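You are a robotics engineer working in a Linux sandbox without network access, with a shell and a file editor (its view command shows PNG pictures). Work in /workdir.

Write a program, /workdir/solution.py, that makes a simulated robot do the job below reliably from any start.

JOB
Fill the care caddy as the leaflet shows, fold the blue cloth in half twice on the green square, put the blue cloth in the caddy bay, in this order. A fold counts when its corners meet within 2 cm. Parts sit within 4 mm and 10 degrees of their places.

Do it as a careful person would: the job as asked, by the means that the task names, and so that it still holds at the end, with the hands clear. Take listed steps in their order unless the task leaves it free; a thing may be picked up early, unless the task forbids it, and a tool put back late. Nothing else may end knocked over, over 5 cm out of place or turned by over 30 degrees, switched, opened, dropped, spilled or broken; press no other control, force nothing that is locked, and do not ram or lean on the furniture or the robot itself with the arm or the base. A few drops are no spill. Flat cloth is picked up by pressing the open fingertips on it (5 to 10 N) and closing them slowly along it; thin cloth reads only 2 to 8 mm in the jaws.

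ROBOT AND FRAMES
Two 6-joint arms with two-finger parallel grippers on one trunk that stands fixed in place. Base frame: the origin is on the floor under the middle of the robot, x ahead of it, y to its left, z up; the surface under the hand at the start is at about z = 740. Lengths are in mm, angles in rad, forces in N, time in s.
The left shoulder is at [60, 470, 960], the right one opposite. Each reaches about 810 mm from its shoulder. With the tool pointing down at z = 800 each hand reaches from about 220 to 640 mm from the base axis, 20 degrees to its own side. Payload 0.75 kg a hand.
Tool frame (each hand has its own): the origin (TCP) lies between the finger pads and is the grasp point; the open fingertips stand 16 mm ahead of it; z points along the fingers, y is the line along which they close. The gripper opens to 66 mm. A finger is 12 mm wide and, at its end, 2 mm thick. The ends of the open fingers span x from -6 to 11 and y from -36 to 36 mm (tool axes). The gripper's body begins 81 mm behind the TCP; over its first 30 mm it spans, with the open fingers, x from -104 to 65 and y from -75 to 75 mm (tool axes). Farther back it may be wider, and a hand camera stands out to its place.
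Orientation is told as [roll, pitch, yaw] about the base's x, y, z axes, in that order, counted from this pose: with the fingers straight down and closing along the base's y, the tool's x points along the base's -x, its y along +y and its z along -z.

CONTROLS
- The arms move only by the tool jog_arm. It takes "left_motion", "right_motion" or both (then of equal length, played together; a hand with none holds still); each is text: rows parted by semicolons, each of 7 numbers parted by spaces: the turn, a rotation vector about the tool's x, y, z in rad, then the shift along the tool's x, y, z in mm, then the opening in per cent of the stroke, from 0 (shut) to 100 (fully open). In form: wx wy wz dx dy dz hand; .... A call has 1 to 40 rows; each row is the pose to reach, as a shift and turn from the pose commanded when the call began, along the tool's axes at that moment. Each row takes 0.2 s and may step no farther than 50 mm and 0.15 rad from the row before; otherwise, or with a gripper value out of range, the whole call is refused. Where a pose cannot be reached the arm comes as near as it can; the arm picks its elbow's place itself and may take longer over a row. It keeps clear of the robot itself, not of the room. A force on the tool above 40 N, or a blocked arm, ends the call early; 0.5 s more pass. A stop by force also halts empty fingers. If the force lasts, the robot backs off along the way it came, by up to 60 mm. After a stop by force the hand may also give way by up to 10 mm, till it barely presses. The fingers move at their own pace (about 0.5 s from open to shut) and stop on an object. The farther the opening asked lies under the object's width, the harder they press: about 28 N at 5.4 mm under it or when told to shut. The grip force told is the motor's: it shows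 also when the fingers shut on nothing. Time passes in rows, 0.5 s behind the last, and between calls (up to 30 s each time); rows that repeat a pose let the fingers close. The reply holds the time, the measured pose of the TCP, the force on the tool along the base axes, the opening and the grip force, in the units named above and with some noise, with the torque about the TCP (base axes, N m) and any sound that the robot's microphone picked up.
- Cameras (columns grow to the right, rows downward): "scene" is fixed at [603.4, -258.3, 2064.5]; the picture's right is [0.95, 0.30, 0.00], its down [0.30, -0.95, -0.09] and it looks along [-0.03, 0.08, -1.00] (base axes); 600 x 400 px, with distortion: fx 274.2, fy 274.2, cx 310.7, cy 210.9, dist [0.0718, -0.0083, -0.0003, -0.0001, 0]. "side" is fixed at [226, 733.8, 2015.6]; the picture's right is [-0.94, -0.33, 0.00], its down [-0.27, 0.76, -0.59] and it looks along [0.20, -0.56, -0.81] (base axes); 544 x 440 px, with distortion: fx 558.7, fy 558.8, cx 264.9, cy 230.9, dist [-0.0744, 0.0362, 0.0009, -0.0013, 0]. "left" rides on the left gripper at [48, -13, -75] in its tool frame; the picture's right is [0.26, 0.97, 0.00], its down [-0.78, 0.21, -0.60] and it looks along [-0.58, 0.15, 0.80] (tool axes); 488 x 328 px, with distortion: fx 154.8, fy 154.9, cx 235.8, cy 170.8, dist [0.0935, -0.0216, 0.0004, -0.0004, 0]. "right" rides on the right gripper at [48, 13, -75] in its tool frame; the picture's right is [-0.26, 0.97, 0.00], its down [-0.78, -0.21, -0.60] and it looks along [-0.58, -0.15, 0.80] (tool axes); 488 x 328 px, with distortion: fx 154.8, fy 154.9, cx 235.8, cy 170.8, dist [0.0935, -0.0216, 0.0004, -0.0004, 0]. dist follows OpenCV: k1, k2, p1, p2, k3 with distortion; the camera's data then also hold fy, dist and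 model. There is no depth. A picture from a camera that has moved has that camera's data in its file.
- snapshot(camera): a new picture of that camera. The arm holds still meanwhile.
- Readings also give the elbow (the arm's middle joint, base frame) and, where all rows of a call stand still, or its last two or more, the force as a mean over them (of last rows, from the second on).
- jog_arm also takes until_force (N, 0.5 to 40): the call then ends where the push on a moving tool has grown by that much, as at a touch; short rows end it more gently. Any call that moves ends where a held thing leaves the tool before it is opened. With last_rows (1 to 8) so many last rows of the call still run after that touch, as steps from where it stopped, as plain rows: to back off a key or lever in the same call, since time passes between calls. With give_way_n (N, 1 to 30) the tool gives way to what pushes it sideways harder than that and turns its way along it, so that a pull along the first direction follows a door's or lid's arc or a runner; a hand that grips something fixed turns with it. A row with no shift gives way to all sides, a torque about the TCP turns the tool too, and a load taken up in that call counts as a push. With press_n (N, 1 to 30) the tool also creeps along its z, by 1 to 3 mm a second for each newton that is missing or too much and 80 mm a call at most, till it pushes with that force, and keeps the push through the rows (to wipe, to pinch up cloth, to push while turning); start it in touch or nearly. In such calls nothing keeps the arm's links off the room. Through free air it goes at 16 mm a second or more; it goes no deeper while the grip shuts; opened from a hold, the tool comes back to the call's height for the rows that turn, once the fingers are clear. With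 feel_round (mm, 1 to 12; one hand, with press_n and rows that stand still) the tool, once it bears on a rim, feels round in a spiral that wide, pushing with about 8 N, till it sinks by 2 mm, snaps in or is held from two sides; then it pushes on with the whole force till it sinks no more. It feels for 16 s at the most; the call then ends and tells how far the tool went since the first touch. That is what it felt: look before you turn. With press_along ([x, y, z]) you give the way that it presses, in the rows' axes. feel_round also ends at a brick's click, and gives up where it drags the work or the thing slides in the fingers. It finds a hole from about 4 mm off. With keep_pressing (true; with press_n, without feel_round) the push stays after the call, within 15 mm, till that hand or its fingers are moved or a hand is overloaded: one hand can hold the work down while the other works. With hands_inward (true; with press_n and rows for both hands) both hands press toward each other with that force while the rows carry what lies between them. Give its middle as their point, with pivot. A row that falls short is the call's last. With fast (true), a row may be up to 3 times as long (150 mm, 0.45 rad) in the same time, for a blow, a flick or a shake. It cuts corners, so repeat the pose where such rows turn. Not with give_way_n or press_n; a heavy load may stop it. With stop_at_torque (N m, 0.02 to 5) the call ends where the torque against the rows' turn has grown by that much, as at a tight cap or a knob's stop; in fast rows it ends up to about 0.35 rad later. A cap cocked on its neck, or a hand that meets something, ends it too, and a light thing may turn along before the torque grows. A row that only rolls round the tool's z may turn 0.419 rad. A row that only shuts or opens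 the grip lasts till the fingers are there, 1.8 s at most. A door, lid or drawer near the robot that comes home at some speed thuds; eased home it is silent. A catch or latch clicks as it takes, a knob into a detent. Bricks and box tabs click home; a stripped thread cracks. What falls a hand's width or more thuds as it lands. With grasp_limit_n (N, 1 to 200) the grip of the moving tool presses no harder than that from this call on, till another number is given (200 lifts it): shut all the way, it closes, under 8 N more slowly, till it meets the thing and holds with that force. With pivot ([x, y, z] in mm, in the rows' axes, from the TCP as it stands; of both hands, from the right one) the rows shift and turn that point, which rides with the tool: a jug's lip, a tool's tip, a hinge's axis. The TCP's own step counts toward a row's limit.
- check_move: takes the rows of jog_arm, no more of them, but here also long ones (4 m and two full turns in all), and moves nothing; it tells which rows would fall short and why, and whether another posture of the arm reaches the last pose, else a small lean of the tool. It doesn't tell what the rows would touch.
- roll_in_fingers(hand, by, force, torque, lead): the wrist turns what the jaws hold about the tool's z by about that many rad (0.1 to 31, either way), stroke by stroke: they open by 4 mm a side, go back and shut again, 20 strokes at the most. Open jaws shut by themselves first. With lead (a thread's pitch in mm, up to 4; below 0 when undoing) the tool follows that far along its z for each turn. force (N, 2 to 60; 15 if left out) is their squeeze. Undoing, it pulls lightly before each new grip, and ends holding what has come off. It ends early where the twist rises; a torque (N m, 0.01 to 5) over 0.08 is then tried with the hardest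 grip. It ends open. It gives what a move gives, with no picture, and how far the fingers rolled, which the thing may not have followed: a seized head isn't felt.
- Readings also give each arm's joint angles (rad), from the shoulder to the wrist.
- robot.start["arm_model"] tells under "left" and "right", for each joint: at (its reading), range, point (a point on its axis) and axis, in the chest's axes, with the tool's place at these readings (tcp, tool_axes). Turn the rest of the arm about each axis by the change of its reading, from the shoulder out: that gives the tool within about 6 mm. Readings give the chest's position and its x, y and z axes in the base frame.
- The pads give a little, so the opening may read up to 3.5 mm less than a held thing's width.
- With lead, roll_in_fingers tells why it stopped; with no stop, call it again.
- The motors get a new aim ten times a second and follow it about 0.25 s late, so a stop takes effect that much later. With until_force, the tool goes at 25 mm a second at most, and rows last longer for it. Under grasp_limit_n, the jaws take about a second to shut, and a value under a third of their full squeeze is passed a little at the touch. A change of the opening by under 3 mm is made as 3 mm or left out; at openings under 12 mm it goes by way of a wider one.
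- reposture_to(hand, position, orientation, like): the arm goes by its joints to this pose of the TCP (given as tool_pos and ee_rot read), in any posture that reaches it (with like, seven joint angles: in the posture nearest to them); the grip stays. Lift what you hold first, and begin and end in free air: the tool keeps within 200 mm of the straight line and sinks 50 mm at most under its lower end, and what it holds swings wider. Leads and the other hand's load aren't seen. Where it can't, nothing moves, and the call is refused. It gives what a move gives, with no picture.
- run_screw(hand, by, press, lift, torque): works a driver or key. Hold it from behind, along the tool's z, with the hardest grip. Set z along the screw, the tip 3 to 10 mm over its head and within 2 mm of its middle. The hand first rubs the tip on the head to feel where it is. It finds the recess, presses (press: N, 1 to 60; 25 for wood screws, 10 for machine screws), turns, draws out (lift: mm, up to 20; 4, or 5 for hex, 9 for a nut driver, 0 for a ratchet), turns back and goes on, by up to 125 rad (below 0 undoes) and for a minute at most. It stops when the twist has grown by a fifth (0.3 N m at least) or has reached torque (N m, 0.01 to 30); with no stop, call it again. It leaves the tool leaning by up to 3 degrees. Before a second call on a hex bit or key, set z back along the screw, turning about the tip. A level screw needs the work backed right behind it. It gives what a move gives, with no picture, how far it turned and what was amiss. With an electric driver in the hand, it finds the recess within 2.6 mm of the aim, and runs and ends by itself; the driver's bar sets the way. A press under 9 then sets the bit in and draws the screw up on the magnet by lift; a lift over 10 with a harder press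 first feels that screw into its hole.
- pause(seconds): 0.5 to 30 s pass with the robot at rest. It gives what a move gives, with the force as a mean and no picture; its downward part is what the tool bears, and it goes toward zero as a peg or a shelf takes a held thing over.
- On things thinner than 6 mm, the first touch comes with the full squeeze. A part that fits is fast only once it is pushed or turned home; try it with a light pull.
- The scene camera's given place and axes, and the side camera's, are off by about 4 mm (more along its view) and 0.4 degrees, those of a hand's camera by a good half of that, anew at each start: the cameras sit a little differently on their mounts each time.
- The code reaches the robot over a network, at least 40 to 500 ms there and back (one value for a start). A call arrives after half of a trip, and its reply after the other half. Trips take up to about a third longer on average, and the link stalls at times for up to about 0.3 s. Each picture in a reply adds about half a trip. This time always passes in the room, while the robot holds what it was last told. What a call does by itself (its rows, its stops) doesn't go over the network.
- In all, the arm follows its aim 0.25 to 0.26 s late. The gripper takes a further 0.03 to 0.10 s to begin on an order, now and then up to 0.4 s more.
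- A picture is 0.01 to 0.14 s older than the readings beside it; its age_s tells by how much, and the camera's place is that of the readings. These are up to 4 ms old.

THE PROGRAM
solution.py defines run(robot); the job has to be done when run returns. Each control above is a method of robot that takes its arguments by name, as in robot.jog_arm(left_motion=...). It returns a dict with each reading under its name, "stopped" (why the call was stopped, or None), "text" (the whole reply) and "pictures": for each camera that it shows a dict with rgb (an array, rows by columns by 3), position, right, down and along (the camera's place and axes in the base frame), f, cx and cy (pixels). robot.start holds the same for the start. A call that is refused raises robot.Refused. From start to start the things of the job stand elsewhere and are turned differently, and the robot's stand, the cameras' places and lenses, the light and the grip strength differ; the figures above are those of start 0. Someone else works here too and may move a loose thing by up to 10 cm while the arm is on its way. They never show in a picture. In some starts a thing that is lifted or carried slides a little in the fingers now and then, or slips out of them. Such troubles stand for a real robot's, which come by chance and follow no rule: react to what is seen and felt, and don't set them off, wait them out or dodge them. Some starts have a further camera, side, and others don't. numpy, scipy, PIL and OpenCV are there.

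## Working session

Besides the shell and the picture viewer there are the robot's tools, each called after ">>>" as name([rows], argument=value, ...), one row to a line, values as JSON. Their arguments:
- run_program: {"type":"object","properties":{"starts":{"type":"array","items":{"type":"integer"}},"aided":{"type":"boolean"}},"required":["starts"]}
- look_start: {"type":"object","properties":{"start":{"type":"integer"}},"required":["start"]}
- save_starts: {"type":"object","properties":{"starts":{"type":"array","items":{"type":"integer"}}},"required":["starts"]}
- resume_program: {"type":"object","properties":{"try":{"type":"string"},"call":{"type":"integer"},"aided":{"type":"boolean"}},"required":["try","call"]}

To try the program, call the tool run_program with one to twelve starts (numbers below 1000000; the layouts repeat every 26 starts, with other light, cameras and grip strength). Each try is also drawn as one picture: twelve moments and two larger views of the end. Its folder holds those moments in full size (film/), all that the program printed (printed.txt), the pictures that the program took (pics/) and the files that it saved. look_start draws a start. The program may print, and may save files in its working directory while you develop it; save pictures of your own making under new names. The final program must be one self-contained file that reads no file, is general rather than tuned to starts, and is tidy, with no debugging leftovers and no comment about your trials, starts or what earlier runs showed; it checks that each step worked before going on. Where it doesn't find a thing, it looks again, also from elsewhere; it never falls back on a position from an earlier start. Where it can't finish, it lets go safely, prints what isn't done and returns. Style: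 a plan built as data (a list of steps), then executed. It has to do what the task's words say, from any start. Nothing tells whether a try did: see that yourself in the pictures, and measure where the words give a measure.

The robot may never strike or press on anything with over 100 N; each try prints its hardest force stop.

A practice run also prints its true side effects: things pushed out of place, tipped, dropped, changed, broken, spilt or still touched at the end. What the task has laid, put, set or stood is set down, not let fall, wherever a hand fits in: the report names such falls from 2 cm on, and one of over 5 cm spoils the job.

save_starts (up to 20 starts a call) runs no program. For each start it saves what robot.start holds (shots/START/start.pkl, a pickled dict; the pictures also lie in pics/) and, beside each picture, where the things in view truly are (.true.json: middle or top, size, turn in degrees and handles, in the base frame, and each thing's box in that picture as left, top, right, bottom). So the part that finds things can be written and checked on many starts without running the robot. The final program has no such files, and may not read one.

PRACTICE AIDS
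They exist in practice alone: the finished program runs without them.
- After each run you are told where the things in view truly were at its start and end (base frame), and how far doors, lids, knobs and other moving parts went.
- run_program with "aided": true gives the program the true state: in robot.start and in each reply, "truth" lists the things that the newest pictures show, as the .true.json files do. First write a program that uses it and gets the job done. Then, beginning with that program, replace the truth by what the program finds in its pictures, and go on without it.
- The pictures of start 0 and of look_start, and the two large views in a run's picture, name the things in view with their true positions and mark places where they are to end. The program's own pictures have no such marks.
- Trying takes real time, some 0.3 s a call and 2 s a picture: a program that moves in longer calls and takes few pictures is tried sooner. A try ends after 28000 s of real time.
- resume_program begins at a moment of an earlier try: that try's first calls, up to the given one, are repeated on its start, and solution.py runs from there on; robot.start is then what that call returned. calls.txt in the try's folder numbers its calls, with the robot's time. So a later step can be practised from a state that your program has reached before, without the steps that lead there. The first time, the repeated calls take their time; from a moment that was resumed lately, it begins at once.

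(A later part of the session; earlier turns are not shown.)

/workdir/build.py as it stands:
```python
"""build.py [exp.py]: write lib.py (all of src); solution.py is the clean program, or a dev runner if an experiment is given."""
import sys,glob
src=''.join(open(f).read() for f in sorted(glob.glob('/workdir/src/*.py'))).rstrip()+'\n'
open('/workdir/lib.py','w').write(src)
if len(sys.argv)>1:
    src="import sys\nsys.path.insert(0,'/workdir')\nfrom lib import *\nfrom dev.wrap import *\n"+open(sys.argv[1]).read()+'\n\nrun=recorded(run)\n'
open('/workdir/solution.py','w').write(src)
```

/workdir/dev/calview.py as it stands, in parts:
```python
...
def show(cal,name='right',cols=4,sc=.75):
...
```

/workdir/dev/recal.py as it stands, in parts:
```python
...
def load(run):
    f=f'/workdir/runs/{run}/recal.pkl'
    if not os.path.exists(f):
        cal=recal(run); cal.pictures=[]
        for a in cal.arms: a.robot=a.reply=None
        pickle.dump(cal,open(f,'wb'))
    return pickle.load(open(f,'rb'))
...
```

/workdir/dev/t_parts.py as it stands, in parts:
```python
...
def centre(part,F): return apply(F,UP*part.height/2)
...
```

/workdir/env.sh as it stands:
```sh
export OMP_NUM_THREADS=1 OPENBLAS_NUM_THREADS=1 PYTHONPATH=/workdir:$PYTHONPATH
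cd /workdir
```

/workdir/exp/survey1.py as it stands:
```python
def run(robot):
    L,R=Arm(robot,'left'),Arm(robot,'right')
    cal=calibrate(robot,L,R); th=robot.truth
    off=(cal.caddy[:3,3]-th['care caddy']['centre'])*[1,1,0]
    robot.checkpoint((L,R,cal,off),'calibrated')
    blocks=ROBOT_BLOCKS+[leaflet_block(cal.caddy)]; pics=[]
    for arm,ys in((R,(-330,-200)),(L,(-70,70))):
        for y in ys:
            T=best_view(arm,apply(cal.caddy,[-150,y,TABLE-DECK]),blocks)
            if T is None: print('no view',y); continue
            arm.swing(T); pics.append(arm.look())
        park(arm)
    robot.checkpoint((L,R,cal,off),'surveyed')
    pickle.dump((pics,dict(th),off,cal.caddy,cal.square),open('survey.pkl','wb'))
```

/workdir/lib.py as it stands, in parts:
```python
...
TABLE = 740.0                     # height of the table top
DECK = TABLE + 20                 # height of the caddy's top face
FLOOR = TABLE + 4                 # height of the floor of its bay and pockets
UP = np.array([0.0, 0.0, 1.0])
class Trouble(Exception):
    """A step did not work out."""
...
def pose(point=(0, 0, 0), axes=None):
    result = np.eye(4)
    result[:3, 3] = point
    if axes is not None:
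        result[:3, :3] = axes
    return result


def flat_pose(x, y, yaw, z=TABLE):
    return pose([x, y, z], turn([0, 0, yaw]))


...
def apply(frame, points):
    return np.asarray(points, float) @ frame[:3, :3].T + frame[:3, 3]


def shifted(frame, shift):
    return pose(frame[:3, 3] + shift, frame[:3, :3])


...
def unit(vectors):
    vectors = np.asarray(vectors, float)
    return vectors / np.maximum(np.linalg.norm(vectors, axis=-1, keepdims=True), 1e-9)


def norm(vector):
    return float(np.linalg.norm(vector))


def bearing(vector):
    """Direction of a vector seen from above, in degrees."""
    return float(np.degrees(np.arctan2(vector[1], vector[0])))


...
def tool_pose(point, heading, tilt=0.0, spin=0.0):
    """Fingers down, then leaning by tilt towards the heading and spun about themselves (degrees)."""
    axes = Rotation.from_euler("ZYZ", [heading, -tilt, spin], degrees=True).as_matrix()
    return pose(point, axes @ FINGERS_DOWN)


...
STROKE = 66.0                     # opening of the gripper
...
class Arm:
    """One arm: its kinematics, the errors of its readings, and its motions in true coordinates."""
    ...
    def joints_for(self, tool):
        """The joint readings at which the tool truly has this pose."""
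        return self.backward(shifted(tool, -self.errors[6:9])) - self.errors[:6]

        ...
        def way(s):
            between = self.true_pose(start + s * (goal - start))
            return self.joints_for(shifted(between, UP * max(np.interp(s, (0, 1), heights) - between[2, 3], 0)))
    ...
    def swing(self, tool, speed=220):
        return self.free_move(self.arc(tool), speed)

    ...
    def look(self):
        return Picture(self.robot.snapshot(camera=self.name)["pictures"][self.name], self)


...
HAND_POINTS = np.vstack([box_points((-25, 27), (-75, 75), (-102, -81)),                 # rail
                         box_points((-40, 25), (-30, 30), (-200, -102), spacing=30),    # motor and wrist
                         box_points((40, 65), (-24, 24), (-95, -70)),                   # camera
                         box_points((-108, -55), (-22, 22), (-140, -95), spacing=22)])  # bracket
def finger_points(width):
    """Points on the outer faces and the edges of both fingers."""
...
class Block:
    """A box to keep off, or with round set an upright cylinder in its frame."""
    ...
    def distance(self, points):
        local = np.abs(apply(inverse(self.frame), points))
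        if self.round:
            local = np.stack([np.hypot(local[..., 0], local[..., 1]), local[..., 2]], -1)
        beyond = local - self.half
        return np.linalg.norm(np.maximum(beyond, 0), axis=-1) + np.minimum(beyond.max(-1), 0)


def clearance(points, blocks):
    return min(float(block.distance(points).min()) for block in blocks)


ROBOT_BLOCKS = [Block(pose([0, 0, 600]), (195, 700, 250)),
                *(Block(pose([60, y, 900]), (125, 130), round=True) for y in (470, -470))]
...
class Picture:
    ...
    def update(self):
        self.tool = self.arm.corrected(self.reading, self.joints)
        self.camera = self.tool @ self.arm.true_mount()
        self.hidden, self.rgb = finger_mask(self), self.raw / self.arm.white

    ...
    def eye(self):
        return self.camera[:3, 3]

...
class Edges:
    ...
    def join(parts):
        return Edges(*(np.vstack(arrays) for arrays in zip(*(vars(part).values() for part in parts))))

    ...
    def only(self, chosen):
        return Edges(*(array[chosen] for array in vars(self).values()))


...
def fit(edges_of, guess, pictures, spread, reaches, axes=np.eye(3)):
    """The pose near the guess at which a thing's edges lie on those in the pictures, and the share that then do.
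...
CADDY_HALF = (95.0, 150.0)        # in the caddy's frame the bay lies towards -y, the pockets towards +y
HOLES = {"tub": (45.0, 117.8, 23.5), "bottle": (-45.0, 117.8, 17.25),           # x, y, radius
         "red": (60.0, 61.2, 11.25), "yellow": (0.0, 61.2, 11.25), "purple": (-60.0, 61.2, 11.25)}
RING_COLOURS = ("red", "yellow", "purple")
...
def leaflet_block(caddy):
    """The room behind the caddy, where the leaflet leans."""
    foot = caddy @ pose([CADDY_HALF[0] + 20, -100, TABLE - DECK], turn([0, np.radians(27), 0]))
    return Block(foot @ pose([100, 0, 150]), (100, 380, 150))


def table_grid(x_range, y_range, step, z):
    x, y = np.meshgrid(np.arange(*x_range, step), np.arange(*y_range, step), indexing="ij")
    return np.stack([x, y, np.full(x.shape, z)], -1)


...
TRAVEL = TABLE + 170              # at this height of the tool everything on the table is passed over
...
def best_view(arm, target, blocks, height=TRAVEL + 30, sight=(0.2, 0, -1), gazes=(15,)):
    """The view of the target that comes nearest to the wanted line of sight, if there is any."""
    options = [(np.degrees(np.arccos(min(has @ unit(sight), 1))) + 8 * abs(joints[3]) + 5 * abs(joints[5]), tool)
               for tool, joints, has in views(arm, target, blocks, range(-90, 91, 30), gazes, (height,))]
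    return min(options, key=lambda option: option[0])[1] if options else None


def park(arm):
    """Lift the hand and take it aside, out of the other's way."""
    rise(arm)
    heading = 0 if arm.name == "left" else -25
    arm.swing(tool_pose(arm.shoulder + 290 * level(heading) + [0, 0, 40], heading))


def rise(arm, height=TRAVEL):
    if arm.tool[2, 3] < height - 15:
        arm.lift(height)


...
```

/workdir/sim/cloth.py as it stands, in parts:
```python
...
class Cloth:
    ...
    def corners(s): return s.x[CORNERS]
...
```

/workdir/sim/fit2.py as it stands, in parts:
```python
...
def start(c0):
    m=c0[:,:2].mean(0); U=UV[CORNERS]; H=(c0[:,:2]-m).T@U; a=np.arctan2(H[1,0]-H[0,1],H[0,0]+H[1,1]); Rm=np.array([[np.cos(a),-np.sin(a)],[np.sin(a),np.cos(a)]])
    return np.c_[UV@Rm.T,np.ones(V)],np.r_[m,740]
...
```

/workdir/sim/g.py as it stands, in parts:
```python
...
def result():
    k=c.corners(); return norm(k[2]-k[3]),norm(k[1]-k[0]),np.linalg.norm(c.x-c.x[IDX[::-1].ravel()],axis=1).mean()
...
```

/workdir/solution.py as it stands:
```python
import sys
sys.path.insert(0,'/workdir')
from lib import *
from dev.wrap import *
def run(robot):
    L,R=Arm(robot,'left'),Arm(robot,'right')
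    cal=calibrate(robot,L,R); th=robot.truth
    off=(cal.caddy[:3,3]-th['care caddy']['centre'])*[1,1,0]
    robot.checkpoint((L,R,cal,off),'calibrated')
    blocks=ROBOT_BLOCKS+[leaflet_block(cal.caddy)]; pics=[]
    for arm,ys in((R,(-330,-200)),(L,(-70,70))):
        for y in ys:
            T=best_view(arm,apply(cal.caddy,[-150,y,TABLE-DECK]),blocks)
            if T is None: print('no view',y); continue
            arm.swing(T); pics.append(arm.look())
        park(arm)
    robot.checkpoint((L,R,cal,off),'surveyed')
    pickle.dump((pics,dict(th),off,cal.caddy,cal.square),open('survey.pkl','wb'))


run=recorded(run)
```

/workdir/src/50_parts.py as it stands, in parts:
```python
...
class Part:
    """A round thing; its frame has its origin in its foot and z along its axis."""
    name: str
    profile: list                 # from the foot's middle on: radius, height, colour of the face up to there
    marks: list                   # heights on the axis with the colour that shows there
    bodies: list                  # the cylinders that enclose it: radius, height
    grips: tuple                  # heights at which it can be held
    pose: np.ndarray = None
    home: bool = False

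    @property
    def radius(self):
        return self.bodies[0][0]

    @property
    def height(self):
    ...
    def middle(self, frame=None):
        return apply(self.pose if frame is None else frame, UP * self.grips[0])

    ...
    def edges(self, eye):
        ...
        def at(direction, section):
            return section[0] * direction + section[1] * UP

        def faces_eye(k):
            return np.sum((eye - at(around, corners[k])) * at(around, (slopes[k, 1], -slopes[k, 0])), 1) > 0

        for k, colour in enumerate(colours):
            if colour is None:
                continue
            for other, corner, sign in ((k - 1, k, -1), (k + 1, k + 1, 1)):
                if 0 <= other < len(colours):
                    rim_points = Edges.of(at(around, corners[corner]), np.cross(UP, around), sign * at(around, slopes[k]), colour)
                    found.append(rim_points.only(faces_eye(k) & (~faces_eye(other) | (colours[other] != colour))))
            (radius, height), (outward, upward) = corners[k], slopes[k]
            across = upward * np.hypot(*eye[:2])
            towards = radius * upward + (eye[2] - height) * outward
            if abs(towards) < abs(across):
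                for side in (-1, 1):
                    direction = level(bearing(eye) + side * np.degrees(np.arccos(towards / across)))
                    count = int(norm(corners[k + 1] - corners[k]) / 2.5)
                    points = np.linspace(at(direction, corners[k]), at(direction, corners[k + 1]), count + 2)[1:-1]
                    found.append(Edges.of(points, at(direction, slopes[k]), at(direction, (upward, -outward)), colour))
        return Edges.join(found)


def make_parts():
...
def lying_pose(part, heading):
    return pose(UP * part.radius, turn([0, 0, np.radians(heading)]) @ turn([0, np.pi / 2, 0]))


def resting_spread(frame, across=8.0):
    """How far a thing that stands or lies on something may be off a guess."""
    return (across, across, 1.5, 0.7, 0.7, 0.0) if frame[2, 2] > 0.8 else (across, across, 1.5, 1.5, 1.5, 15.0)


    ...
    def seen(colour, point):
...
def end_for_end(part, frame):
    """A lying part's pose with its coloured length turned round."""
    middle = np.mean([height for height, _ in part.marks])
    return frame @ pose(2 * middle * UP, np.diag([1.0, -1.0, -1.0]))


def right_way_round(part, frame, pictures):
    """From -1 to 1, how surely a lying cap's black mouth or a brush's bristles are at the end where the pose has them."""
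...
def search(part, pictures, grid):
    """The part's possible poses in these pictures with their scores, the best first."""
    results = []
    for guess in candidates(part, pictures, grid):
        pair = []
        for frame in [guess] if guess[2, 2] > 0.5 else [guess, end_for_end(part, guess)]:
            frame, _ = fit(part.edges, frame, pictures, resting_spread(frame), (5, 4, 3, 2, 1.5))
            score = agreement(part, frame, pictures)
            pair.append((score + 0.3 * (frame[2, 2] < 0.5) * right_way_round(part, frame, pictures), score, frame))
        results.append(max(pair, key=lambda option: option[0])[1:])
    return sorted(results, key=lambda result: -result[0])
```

```bash
cd /workdir; . env.sh; python - <<'E'
s=open('src/50_parts.py').read()
s=s.replace("    grips: tuple                  # heights at which it can be held\n","    grip: float                   # the height at which it is held\n").replace("self.grips[0]","self.grip")
s=s.replace("(38,))","38)").replace("(7,))","6.5)").replace("(45,))","45)").replace("(13,))","13)").replace("(40,))","40)")
s=s.replace('''        def faces_eye(k):
            return np.sum((eye - at(around, corners[k])) * at(around, (slopes[k, 1], -slopes[k, 0])), 1) > 0
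''','''        def facing(k):
            return np.sum(unit(eye - at(around, corners[k])) * at(around, (slopes[k, 1], -slopes[k, 0])), 1)
''').replace("found.append(rim_points.only(faces_eye(k) & (~faces_eye(other) | (colours[other] != colour))))",
"""found.append(rim_points.only((facing(k) > 0) & (facing(other) <= 0) if colours[other] == colour else
                                                 facing(k) > 0.2))""")
s=s.replace("            if abs(towards) < abs(across):","            if abs(towards) < 0.9 * abs(across):")
s=s.replace("        results.append(max(pair, key=lambda option: option[0])[1:])","        results.append(max(pair, key=lambda option: option[0])[1:])")
s=s.replace("    return sorted(results, key=lambda result: -result[0])","    return sorted(results, key=lambda result: -result[0] - 0.1 * (result[1][2, 2] > 0.5 and part.name != \"cap\"))")
open('src/50_parts.py','w').write(s)
E
cat > src/55_bench.py <<'E'
# ---------------------------------------------------------------- what is known about the bench

SEATS = {"lid": ("tub", 37.0), "cap": ("bottle", 68.0)}      # what they go on, and the height of their foot on it
LEAST_SCORE = {"cap": 0.68, "tub": 0.33, "bottle": 0.36}     # the agreement from which a part counts as found


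class Bench:
    """The arms and the things on the table, as last seen."""

    def __init__(self, robot):
        self.robot = robot
        self.left, self.right = self.arms = Arm(robot, "left"), Arm(robot, "right")
        self.parts = make_parts()
        self.caddy = self.square = self.leaflet = self.busy = None

    def calibrate(self):
        calibration = calibrate(self.robot, self.left, self.right)
        self.caddy, self.square = calibration.caddy, calibration.square
        self.leaflet = leaflet_block(self.caddy)

    def use(self, arm):
        """Give the table to this arm."""
        if self.busy not in (None, arm):
            park(self.busy)
        self.busy = arm

    def goal(self, part):
        """The pose in which the leaflet shows the part."""
        name, height = SEATS.get(part.name, (part.name, 0.0))
        return self.caddy @ pose([*HOLES[name][:2], FLOOR - DECK + height])

    def loose(self):
        return [part for part in self.parts.values() if not part.home]

    def fixtures(self):
        return ROBOT_BLOCKS + [self.leaflet, Block(self.caddy @ pose(-10 * UP), (*CADDY_HALF, 10))]

    def blocks(self, *without):
        return self.fixtures() + [block for part in self.parts.values()
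                                  if part.pose is not None and part not in without for block in part.blocks()]

    def grid(self):
        """Where loose parts are looked for."""
        x, y = self.caddy[:2, 3]
        return table_grid((x - 252, x + 130), (y - 560, y + 190), 3, TABLE)

    def view(self, arm, target, **options):
        """A picture of the target, if this arm can get one."""
        tool = best_view(arm, target, self.fixtures(), **options)
        if tool is None:
            return []
        self.use(arm)
        rise(arm)
        arm.opening = STROKE
        arm.swing(tool)
        return [arm.look()]

    def find(self, part, pictures):
        """The part's pose on the table, if these pictures show it where nothing else is."""
        others = [block for other in self.parts.values() if other is not part and other.home for block in other.blocks()]
        for score, frame in search(part, pictures, self.grid()):
            if score > LEAST_SCORE.get(part.name, 0.5) and clearance(part.middle(frame), self.fixtures() + others) > 0:
                return frame
        return None

    def survey(self, wanted):
        """Find the loose parts anew; look on from elsewhere while the wanted ones do not all show."""
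        rounds = (((-150, -340), (-150, -220), (-150, -100), (-150, 10), (-150, 110)),
                  ((-60, -430), (-70, -280), (-80, -140), (-190, -40), (-190, 70)))
        pictures = []
        for part in self.loose():
            part.pose = None
        for spots, height, lean in zip(rounds, (TRAVEL + 85, TRAVEL + 20), (0.3, 0.1)):
            for x, y in spots:
                spot = apply(self.caddy, [x, y, TABLE - DECK])
                pictures += self.view(self.right if spot[1] < -30 else self.left, spot,
                                      height=height, sight=(lean, 0, -1), gazes=(8,))
            for part in self.loose():
                part.pose = self.find(part, pictures)
            if all(part.pose is not None for part in wanted):
                break
        return pictures

    def orient(self, part, pictures):
        """Make sure which end of a lying part is which, from views along its axis if need be."""
        for arm, end in itertools.product(sorted(self.arms, key=lambda arm: arm.sign * part.pose[1, 3]), (-1, 1)):
            if abs(right_way_round(part, part.pose, pictures)) > 0.6:
                break
            sight = end * part.pose[:3, 2] * (1.1 if part.name == "cap" else 0.3) - UP
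            pictures = pictures + self.view(arm, part.middle(), height=TRAVEL - 20, sight=sight, gazes=(5, 20, 35))
            part.pose, _ = fit(part.edges, part.pose, pictures[-1:], resting_spread(part.pose, 3), (4, 2.5, 1.5))
        if right_way_round(part, part.pose, pictures) < 0:
            part.pose = end_for_end(part, part.pose)


E
cat > src/60_handling.py <<'E'
# ---------------------------------------------------------------- choosing how to hold a part

TILTS = (0, 10, -10, 20, -20, 30, -30, 40, -40, 50, -50, 57, -57, 65, -65, 75, -75, 90, -90)
GAP = 7.0                         # between each opened finger and a part, at the least


def held_at(part):
    """The point of the tool that lies on the part's axis: near the fingertips for what is low."""
    return np.array([2.5, 0, 12.0 if part.middle()[2] < TABLE + 21 else 0.0])


def hand_points(opening):
    return np.vstack([HAND_POINTS, finger_points(opening)])


def holds(arm, part, frame, point, blocks, openings):
    """For each tilt against its axis, the best way to hold the part at this pose: cost, tool pose and opening."""
    best, hands = {}, {opening: hand_points(opening) for opening in openings}
    blocks = [block for block in blocks if block.distance(frame[:3, 3]) < 260]
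    down = bearing(frame[:3, :3].T @ -UP)
    for tilt in TILTS:
        for heading in range(0, 360, 12) if frame[2, 2] > 0.8 else [down + 180 * (tilt < 0)]:
            tool = frame @ tool_pose(UP * part.grip, heading, tilt) @ pose(-point)
            slack = arm.slack(tool)
            if tool[2, 2] > -0.2 or slack < 0 or arm.slack(shifted(tool, 90 * UP)) < -6:
                continue
            body = apply(tool, HAND_POINTS)
            if body[:, 2].min() < TABLE + 10 or clearance(body, part.blocks(frame)) < 3:
                continue
            for opening, points in hands.items():
                points = apply(tool, points)
                room = clearance(points, blocks)
                if room > 3 and points[:, 2].min() > TABLE - 1:
                    joints = np.abs(arm.joints_for(tool))
                    cost = (np.degrees(np.arccos(-tool[2, 2])) / 3 + 100 / room + 100 / (slack + 8) + 3 * joints[3]
                            + 2 * joints[5] + 60 / (opening - 2 * part.radius))
                    best[tilt] = min(best.get(tilt, (np.inf,)), (cost, tool, opening), key=lambda way: way[0])
    return best


@dataclass
class Move:
    """A way for one arm to take a part to a pose."""
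    arm: Arm
    part: Part
    goal: np.ndarray
    pick: np.ndarray
    place: np.ndarray
    opening: float
    cost: float


def plan_move(arm, part, start, goal, blocks):
    point = held_at(Part(**{**vars(part), "pose": start}))
    narrow = 2 * part.radius + 2 * GAP
    picks = holds(arm, part, start, point, blocks, (min(narrow + 14, STROKE), narrow))
    places = holds(arm, part, goal, point, blocks, (narrow,)) if picks else {}
    moves = [Move(arm, part, goal, pick, places[tilt][1], opening, cost + places[tilt][0])
             for tilt, (cost, pick, opening) in picks.items() if tilt in places]
    return min(moves, key=lambda move: move.cost, default=None)


def free_spots(bench, part, keep_off=()):
    """Places on the table before the caddy, with most room and nearest to both arms first."""
    blocks = [block for other in bench.parts.values() if other is not part and other.pose is not None
              for block in other.blocks()]
    spots = apply(bench.caddy, table_grid((-205, -139), (-140, 141), 20, TABLE - DECK).reshape(-1, 3))
    scores = [min(clearance(spot + 5 * UP, blocks + list(keep_off)), 100) - 0.25 * abs(spot[1] - 50) for spot in spots]
    chosen = []
    for k in np.argsort(scores)[::-1]:
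        if clearance(spots[k] + 5 * UP, blocks + list(keep_off)) > part.radius + 20 and all(norm(spots[k] - s) > 45 for s in chosen):
            chosen.append(spots[k])
    return chosen


def resting_poses(part, spot):
    yield pose(spot)
    if not part.upright:
        for heading in (90, 135, 45, -90, 180, 0):
            frame = lying_pose(part, heading)
            yield shifted(frame, spot - apply(frame, UP * part.height / 2) * [1, 1, 0])


def next_move(bench, part):
    """The move that takes the part home, or else to where it can be taken home from, or else a neighbour aside."""
    goal, blocks = bench.goal(part), bench.blocks(part)
    direct = plan_move(bench.left, part, part.pose, goal, blocks)
    if direct and direct.cost < 75:
        return direct
    best = direct
    for spot in free_spots(bench, part)[:4]:
        for rest in resting_poses(part, spot):
            if clearance(apply(rest, np.linspace(0, part.height, 6)[:, None] * UP), blocks) < part.radius + 10:
                continue
            onward = plan_move(bench.left, part, rest, goal, blocks)
            for arm in bench.arms if onward else ():
                move = plan_move(arm, part, part.pose, rest, blocks)
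                if move and (best is None or 0.6 * (move.cost + onward.cost) < best.cost):
                    best, move.cost = move, 0.6 * (move.cost + onward.cost)
        if best and best.cost < 75:
            break
    if best:
        return best
    neighbours = [other for other in bench.loose() if other is not part and other.pose is not None]
    for other in sorted(neighbours, key=lambda other: norm(other.middle() - part.middle()))[:3]:
        move = move_aside(bench, other, [Block(part.pose, (130, 130, 130))])
        if move:
            return move
    raise Trouble(f"there is no way to take hold of the {part.name}")


def move_aside(bench, part, keep_off):
    blocks = bench.blocks(part)
    for spot in free_spots(bench, part, keep_off)[:4]:
        for rest in resting_poses(part, spot):
            moves = [move for arm in bench.arms for move in [plan_move(arm, part, part.pose, rest, blocks)] if move]
            if moves:
                return min(moves, key=lambda move: move.cost)
    return None


E
python build.py exp/survey1.py; cat > dev/t_plan.py <<'E'
from dev.t_parts import *
import json
def bench_of(s):
    st=pickle.load(open(f'/workdir/shots/{s}/start.pkl','rb')); T={}
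    class Rb: start=st
    for f in glob.glob(f'/workdir/shots/{s}/pics/*.true.json'): T.update({t['name']:t for t in json.load(open(f))['things']})
    b=Bench(Rb); b.caddy=flat_pose(*T['care caddy']['centre'][:2],0,DECK); b.leaflet=leaflet_block(b.caddy); rng=np.random.default_rng(s+seed)
    for n,p in b.parts.items():
        t=T.get(NAMES[n]) or dict(centre=[400,b.caddy[1,3]-200,0],tilt=90,yaw=0)
        F=lying_pose(p,t['yaw']-90 if n!='cap' else rng.uniform(0,360)) if t['tilt']>45 else np.eye(4)
        p.pose=shifted(F,np.r_[t['centre'][:2],TABLE]-centre(p,F)*[1,1,0])
    return b
def tilt_of(m,F,T): z=F[:3,:3].T@T[:3,2]; return np.degrees(np.arccos(-z[2]))*np.sign((F[:3,:3].T@T[:3,0])[2]*-1+1e-9)
seed=int(sys.argv[1]) if len(sys.argv)>1 else 0
if __name__=='__main__':
  for s in range(26):
    b=bench_of(s); out=[]; t0=time.time()
    for n,p in b.parts.items():
        for k in range(5):
            try: m=next_move(b,p)
            except Trouble: out.append(n+' FAIL'); p.pose=b.goal(p); p.home=True; break
            home=norm(m.goal-b.goal(m.part))<1e-6
            out.append('%s%s%s %.0f/%.0f'%('' if home else m.arm.name[0].upper()+('^' if m.goal[2,2]>.5 else '_'),m.part.name[:3],'' if m.part is p else '!',tilt_of(m,m.part.pose,m.pick),m.cost)); m.part.pose=m.goal
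            if home: p.home=True; break
    print(s,', '.join(out),'%.0fs'%(time.time()-t0))
E
python dev/t_plan.py
```

```text
0 tub 0/31, lid 0/24, bot -10/40, R_cap -75/71, cap -65/73, red 0/34, yel 40/64, pur 0/29 15s
1 tub 0/31, lid 0/29, bot 0/21, L_cap -75/72, cap -57/67, R^red 10/48, red 0/31, yel 10/38, pur 0/29 9s
2 tub 0/32, lid 0/27, bot 0/21, cap -65/67, red 10/40, yel 30/55, pur 30/57 3s
3 tub 10/43, lid 10/34, R^bot 10/31, bot 0/22, R_cap 75/73, cap -65/66, R^red 10/47, red 20/53, R^yel -10/40, yel 10/39, pur 20/55 11s
4 tub 0/33, lid 0/25, R^bot 20/45, bot 0/21, L_cap 90/54, cap -65/65, R^red 10/40, red 10/37, R^yel 57/59, yel 0/27, pur 30/57 13s
5 tub 0/31, lid 0/28, bot 20/51, R_cap -65/74, cap 75/68, red 10/40, R^yel -20/39, yel 0/26, pur 0/28 9s
6 tub -10/53, lid 20/42, bot 0/24, R^cap 50/57, cap 0/24, R^red 20/57, red 30/63, R^yel -10/42, yel 10/38, pur 10/46 10s
7 tub 10/42, lid 10/33, bot 0/22, R^red! 30/45, R^yel! 10/27, L^pur! 10/27, R_cap -90/55, cap -57/74, red 20/52, yel 0/33, pur 0/27 40s
8 tub 0/35, lid 0/30, R^bot 20/42, bot 0/22, cap 75/73, red 10/41, yel 30/63, pur 30/55 6s
9 tub 0/31, lid 10/39, bot 0/24, R_cap -75/70, cap -65/69, red 0/35, yel 10/56, pur 0/35 6s
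10 tub 10/44, lid 10/33, bot 10/29, R_cap 90/58, cap -65/67, red 30/66, R^yel 10/40, yel 10/39, R^pur 10/33, pur 0/30 12s
11 tub 0/31, lid 0/29, bot 0/21, L^yel! 30/47, L^red! 30/46, L^pur! 0/15, L^pur! 0/16, L^pur! 0/16, red 10/39, yel 0/27, pur 0/27 60s
12 tub 0/34, lid 10/35, R^bot 0/23, bot 0/21, L_cap -90/55, cap -65/66, red 20/44, R^yel 10/34, yel 0/29, R^pur 10/32, pur 0/29 12s
13 tub 0/30, lid 0/28, bot 0/20, R^cap 50/55, cap 0/24, red 20/58, R^yel 10/32, yel 0/27, pur 30/57 9s
14 tub 0/33, lid 0/26, R^bot 20/38, bot 0/21, cap 75/66, R^red 20/47, red 10/37, yel 30/62, pur 0/27 9s
15 tub 0/31, lid 0/26, bot 0/20, L^red! 30/55, R_cap -75/64, cap -65/65, red 10/37, yel 30/60, pur 30/58 20s
16 tub 0/32, lid 0/27, bot 0/19, L_cap -90/60, cap -65/65, R^yel! -20/47, R_red -90/59, red 57/73, yel 0/27, pur 20/48 17s
17 tub 0/31, lid 0/26, bot 0/20, R_cap -75/65, cap 75/67, red 20/47, R^yel 10/31, yel 0/26, pur 0/31 10s
18 tub 0/31, lid 0/30, bot 10/34, L_cap -90/53, cap -65/67, R^red 10/40, red 10/37, R^yel 10/32, yel 0/27, pur 0/33 10s
19 tub -10/53, lid 20/39, bot 40/61, R_cap 90/57, cap -65/65, R^red 20/60, red 30/63, R^yel 20/46, yel 10/41, R^pur 20/39, pur 0/31 15s
20 tub 0/31, lid 0/27, R^bot 0/26, bot 0/20, cap 50/71, red 10/37, yel 40/72, pur 30/59 5s
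21 tub 0/32, lid 0/26, bot 0/21, R^yel! -20/41, R_cap 90/65, cap -65/70, R^red 0/35, red 10/37, yel 0/25, pur 30/59 22s
22 tub 0/33, lid 0/29, R^bot 10/29, bot 0/20, R_cap 90/70, cap -65/67, red 40/73, R^yel 10/31, yel 0/29, pur 10/52 16s
23 tub 0/30, lid 0/26, R^bot 30/43, bot 0/19, L_cap 90/59, cap -65/67, red 10/43, yel 20/55, pur 0/30 10s
24 tub 0/32, lid 0/27, bot 0/22, R^yel! 0/20, L^pur! 10/36, R^cap 50/61, cap 0/30, red 10/39, yel 0/26, pur 0/28 38s
25 tub 0/30, lid 0/27, bot 40/73, L^pur! -20/38, R_cap 90/67, cap 65/70, red 10/39, yel 30/53, pur 0/26 23s/workdir/lib.py:1141: RuntimeWarning: invalid value encountered in arccos
  cost = (np.degrees(np.arccos(-tool[2, 2])) / 3 + 100 / room + 100 / (slack + 8) + 3 * joints[3]
```

```bash
cd /workdir; . env.sh; python - <<'E'
s=open('src/50_parts.py').read()
s=s.replace("[(10, 107)], 40) for colour in RING_COLOURS]","[(10, 54), (bristles, 107)], 40)\n              for colour, bristles in zip(RING_COLOURS, (8.5, 6.5, 4.5))]")
open('src/50_parts.py','w').write(s)
E
cat > src/60_handling.py <<'E'
# ---------------------------------------------------------------- choosing how to hold a part

TILTS = [sign * tilt for tilt in (0, 10, 20, 30, 40, 50, 57, 65, 75, 90, 105, 120) for sign in (1, -1)][1:]
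GAP = 7.0                         # between each opened finger and a part, at the least
EASY = 75.0                       # the cost up to which no better way is looked for


def hand_points(opening):
    return np.vstack([HAND_POINTS, finger_points(opening)])


def held_at(part, frame):
    """The point of the tool that goes on the part's axis: near the fingertips for what is low."""
    return np.array([2.5, 0, 12.0 if part.middle(frame)[2] < TABLE + 21 else 0.0])


def holds(arm, part, frame, point, blocks, tilts=TILTS, wide=False):
    """For each tilt against its axis, the best way to hold the part at this pose: cost, tool pose and opening."""
    narrow = 2 * part.radius + 2 * GAP
    best, hands = {}, {opening: hand_points(opening) for opening in {narrow, min(narrow + 14 * wide, STROKE)}}
    blocks = [block for block in blocks if block.distance(frame[:3, 3]) < 300]
    down = bearing(frame[:3, :3].T @ -UP)
    for tilt in tilts:
        for heading in range(0, 360, 12) if frame[2, 2] > 0.8 else [down + 180 * (tilt < 0)]:
            tool = frame @ tool_pose(UP * part.grip, heading, tilt) @ pose(-point)
            if tool[2, 2] > -0.2 or arm.slack(tool) < 0 or arm.slack(shifted(tool, 90 * UP)) < -6:
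                continue
            body = apply(tool, HAND_POINTS)
            if body[:, 2].min() < TABLE + 10 or clearance(body, part.blocks(frame)) < 3:
                continue
            joints = np.abs(arm.joints_for(tool))
            strain = np.degrees(np.arccos(min(-tool[2, 2], 1))) / 3 + 100 / (arm.slack(tool) + 8) + 3 * joints[3] + 2 * joints[5]
            for opening, points in hands.items():
                points = apply(tool, points)
                room = clearance(points, blocks)
                if room > 4 and points[:, 2].min() > TABLE - 1:
                    way = strain + 100 / room + 60 / (opening - 2 * part.radius), tool, opening
                    best[tilt] = min(best.get(tilt, way), way, key=lambda option: option[0])
    return best


@dataclass
class Move:
    """A way for one arm to take a part to a pose."""
    cost: float
    arm: Arm
    part: Part
    goal: np.ndarray
    pick: np.ndarray
    place: np.ndarray
    opening: float


def cheapest(moves):
    return min(filter(None, moves), key=lambda move: move.cost, default=None)


def joined(arm, part, goal, picks, places):
    return cheapest(Move(cost + places[tilt][0], arm, part, goal, pick, places[tilt][1], opening)
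                    for tilt, (cost, pick, opening) in picks.items() if tilt in places)


def moves_to(arms, part, goals, blocks):
    """The best move of the part to each of these poses that one of the arms can take it to."""
    point = held_at(part, part.pose)
    picks = {arm: holds(arm, part, part.pose, point, blocks, wide=True) for arm in arms}
    for goal in goals if any(picks.values()) else ():
        move = cheapest(joined(arm, part, goal, picks[arm], holds(arm, part, goal, point, blocks, list(picks[arm])))
                        for arm in arms if picks[arm])
        if move:
            yield move


def resting_poses(bench, part, blocks, near_y):
    """Poses of the part on the free table before the caddy, those with most room and near that y first."""
    spots = apply(bench.caddy, table_grid((-210, -134), (-420, 141), 15, TABLE - DECK).reshape(-1, 3))
    room = np.min([block.distance(spots + 30 * UP) for block in blocks], 0)
    chosen = []
    for k in np.argsort(0.3 * np.abs(spots[:, 1] - near_y) + 0.1 * spots[:, 0] - np.minimum(room, 90)):
        if room[k] > part.radius + 18 and len(chosen) < 8 and all(norm(spots[k] - spot) > 40 for spot in chosen):
            chosen.append(spots[k])
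            lying = [] if part.upright else [lying_pose(part, heading) for heading in range(0, 360, 45)]
            for frame in [np.eye(4)] + lying:
                frame = shifted(frame, spots[k] - apply(frame, UP * part.height / 2) * [1, 1, 0])
                if clearance(apply(frame, np.linspace(0, part.height, 6)[:, None] * UP), blocks) > part.radius + 10:
                    yield frame


def way_home(bench, part, blocks):
    """The move that takes the part home, or to where the left arm can take it home from."""
    left, goal, places = bench.left, bench.goal(part), {}
    best = next(moves_to([left], part, [goal], blocks), None)
    if best and best.cost < EASY:
        return best
    for count, move in enumerate(moves_to(bench.arms, part, resting_poses(bench, part, blocks, 10), blocks)):
        point = held_at(part, move.goal)
        if point[2] not in places:
            places[point[2]] = holds(left, part, goal, point, blocks)
        picks = holds(left, part, move.goal, point, blocks, list(places[point[2]]), wide=True)
        onward = joined(left, part, goal, picks, places[point[2]])
        if onward:
            move.cost = 25 + (move.cost + onward.cost) / 2
            best = cheapest([best, move])
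        if best and best.cost < EASY + count / 2:
            break
    return best


def move_aside(bench, part, keep_off):
    """A move of the part to a free place outside these blocks."""
    blocks = bench.blocks(part)
    for near_y in (bench.caddy[1, 3] + 90, part.pose[1, 3]):
        move = next(moves_to(bench.arms, part, resting_poses(bench, part, blocks + keep_off, near_y), blocks), None)
        if move:
            return move
    return None


def next_move(bench, part):
    """The next move on the part's way home; that may be to set aside a part that is in the hand's way."""
    others = sorted((other for other in bench.loose() if other is not part and other.pose is not None),
                    key=lambda other: norm(other.middle() - part.middle()))
    for count in range(min(len(others), 3) + 1):
        for hindrances in itertools.combinations(others, count):
            move = way_home(bench, part, bench.blocks(part, *hindrances))
            if move and not hindrances:
                return move
            for other in hindrances if move else ():
                aside = move_aside(bench, other, [Block(pose(part.middle(frame)), (85, 200), round=True)
                                                  for frame in (part.pose, move.goal)])
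                if aside:
                    return aside
    raise Trouble(f"there is no way to take hold of the {part.name}")


E
python build.py exp/survey1.py; python dev/t_plan.py; cat v/o4S.txt v/o4H.txt | grep -A2 "^it" | tail -30 | grep -A2 -E "it (1[0-9][0-9])"
```

```text
0 tub 0/30, lid 0/24, bot 10/38, R_cap -75/82, cap -65/67, red 0/34, yel 40/64, pur 0/28 4s
1 tub 0/31, lid 0/28, bot 0/21, L_cap -75/79, cap 75/65, R^red 0/53, red 0/32, yel 10/38, pur 0/27 8s
2 tub 0/32, lid 0/27, bot nan/21, cap -65/67, red 10/40, yel 30/55, pur 30/57 4s
3 tub 10/43, lid 10/34, R^bot 0/44, bot 0/21, R_cap 75/79, cap -65/66, R^red 0/60, red 20/53, R^yel 0/52, yel 10/39, pur 20/55 11s
4 tub 0/33, lid 0/25, R^bot -10/52, bot 0/20, L_cap 90/69, cap 75/67, R^red nan/53, red 10/37, R^yel 57/72, yel 0/26, pur 30/57 10s
5 tub 0/30, lid 0/27, bot 20/50, R^cap -40/69, cap 0/22, red 10/40, R^yel 0/46, yel 0/29, pur 0/27 8s
6 tub -10/53, lid 20/42, bot 0/24, R^cap 50/74, cap 0/24, R^red 10/69, red 30/63, R^yel 10/55, yel 10/38, pur 10/46 9s
7 tub 10/42, lid 10/33, bot 0/21, L^red! -30/62, R_cap -90/76, cap -65/66, red -20/49, R^yel 10/54, yel 10/35, pur 10/36 8s
8 tub 0/35, lid 0/30, bot -40/74, cap 75/73, red 10/41, yel 30/62, pur 30/55 3s
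9 tub nan/31, lid 10/39, bot 0/24, R^cap 50/74, cap 0/24, red 0/34, yel 20/55, pur 0/34 7s
10 tub 10/44, lid 10/33, bot 10/29, R_cap 90/73, cap 75/69, red 30/66, R^yel 0/53, yel 10/39, R^pur 0/46, pur 0/28 8s
11 tub 0/31, lid 0/29, bot 0/20, R_cap 105/88, L_cap 105/79, cap 75/66, red 30/60, yel 30/55, pur 0/25 6s
12 tub 0/34, lid 10/35, R^bot 0/44, bot 0/21, L_cap -90/74, cap -65/67, red 20/44, R^yel 0/48, yel 0/29, R^pur 0/46, pur 0/27 11s
13 tub 0/30, lid 0/28, bot 0/20, R^cap -40/72, cap 0/23, red 20/58, R^yel nan/47, yel 0/26, pur 30/57 7s
14 tub 0/32, lid 0/25, R^bot 10/49, bot 0/20, cap 75/65, R^red 10/57, red 10/37, yel 30/62, pur 0/26 9s
15 tub 0/31, lid 0/26, bot 0/20, R_cap -105/81, cap -65/67, red 30/60, yel 30/60, pur 30/58 4s
16 tub nan/32, lid 0/27, bot 0/19, R_cap 90/74, cap -65/66, L^yel! -30/57, R_red 90/74, red -40/68, yel 0/26, pur 20/48 7s
17 tub 0/31, lid 0/26, bot 0/20, R^cap 50/70, cap 0/22, red 20/47, R^yel 0/48, yel 0/26, pur 0/29 10s
18 tub 0/30, lid 0/30, bot 10/34, L_cap -90/73, cap 75/68, R^red 0/53, red 10/35, R^yel 0/46, yel 0/26, pur 0/32 10s
19 tub -10/53, lid 20/39, bot 40/61, R_cap 90/73, cap -65/67, R^red 0/64, red 30/62, R^yel 0/51, yel 10/38, R^pur 0/46, pur 0/27 8s
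20 tub 0/30, lid 0/27, R^bot 0/46, bot 0/20, cap 50/71, red 10/37, yel 40/72, pur 30/59 7s
21 tub 0/32, lid 0/26, bot 0/21, L^yel! -20/42, R_cap 90/74, cap 75/67, R^red 0/51, red 10/37, yel 0/26, pur 30/59 9s
22 tub 0/33, lid 0/29, R^bot 0/44, bot 0/21, R_cap 105/84, cap -65/66, red 40/73, R^yel nan/46, yel 0/29, pur 10/52 9s
23 tub 0/30, lid 0/26, R^bot 0/45, bot 0/20, L_cap 90/76, cap -65/69, red 10/42, yel 20/53, pur 0/29 8s
24 tub 0/32, lid nan/26, bot 0/22, R_cap 105/78, cap -65/66, red 10/48, R^yel 0/47, yel 0/26, pur 10/41 7s
25 tub 0/30, lid 0/27, bot 40/73, L^pur! -20/37, R_cap 90/74, cap -65/66, red 10/39, yel 30/53, pur 0/25 6s
it 100 best 54.6 median 49.2 sigma 0.30 t 1711
[[115, -14, 107, 141, -6], [-33, -36, 71, 204, -17], [11, 27, 135, 227, 4], [31, 109, 80, 123, -20], [13, 116, 25, 120, 13]] 170
8/2/4 4/4/3 6/18/9 12/7/7 10/20/11 7/15/9 2/3/2 21/185/48 3/3/2 6/6/5 15/118/21 6/53/27
it 125 best 20.5 median 50.6 sigma 0.30 t 2190
[[114, -6, 102, 141, -11], [-35, -29, 69, 198, -13], [21, 34, 140, 228, 4], [33, 109, 74, 127, -20], [13, 118, 24, 131, 12]] 170
3/3/2 2/7/4 4/17/8 17/6/11 4/4/3 6/100/15 4/11/5 17/161/44 2/3/2 3/10/6 13/88/21 14/70/31
--
it 100 best 70.7 median 50.7 sigma 0.30 t 2218
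[[192, 73, 118, 212, 11], [75, -42, 119, 222, -12], [-14, -6, 152, 179, 2], [18, 100, 83, 140, 20], [19, 127, 19, 122, 17]] 80
2/14/6 5/4/6 2/3/2 11/21/22 5/8/6 8/9/11 33/28/29 8/69/32 2/11/6 4/6/8 11/104/28 9/35/15/workdir/dev/t_plan.py:13: RuntimeWarning: invalid value encountered in arccos
  def tilt_of(m,F,T): z=F[:3,:3].T@T[:3,2]; return np.degrees(np.arccos(-z[2]))*np.sign((F[:3,:3].T@T[:3,0])[2]*-1+1e-9)
```

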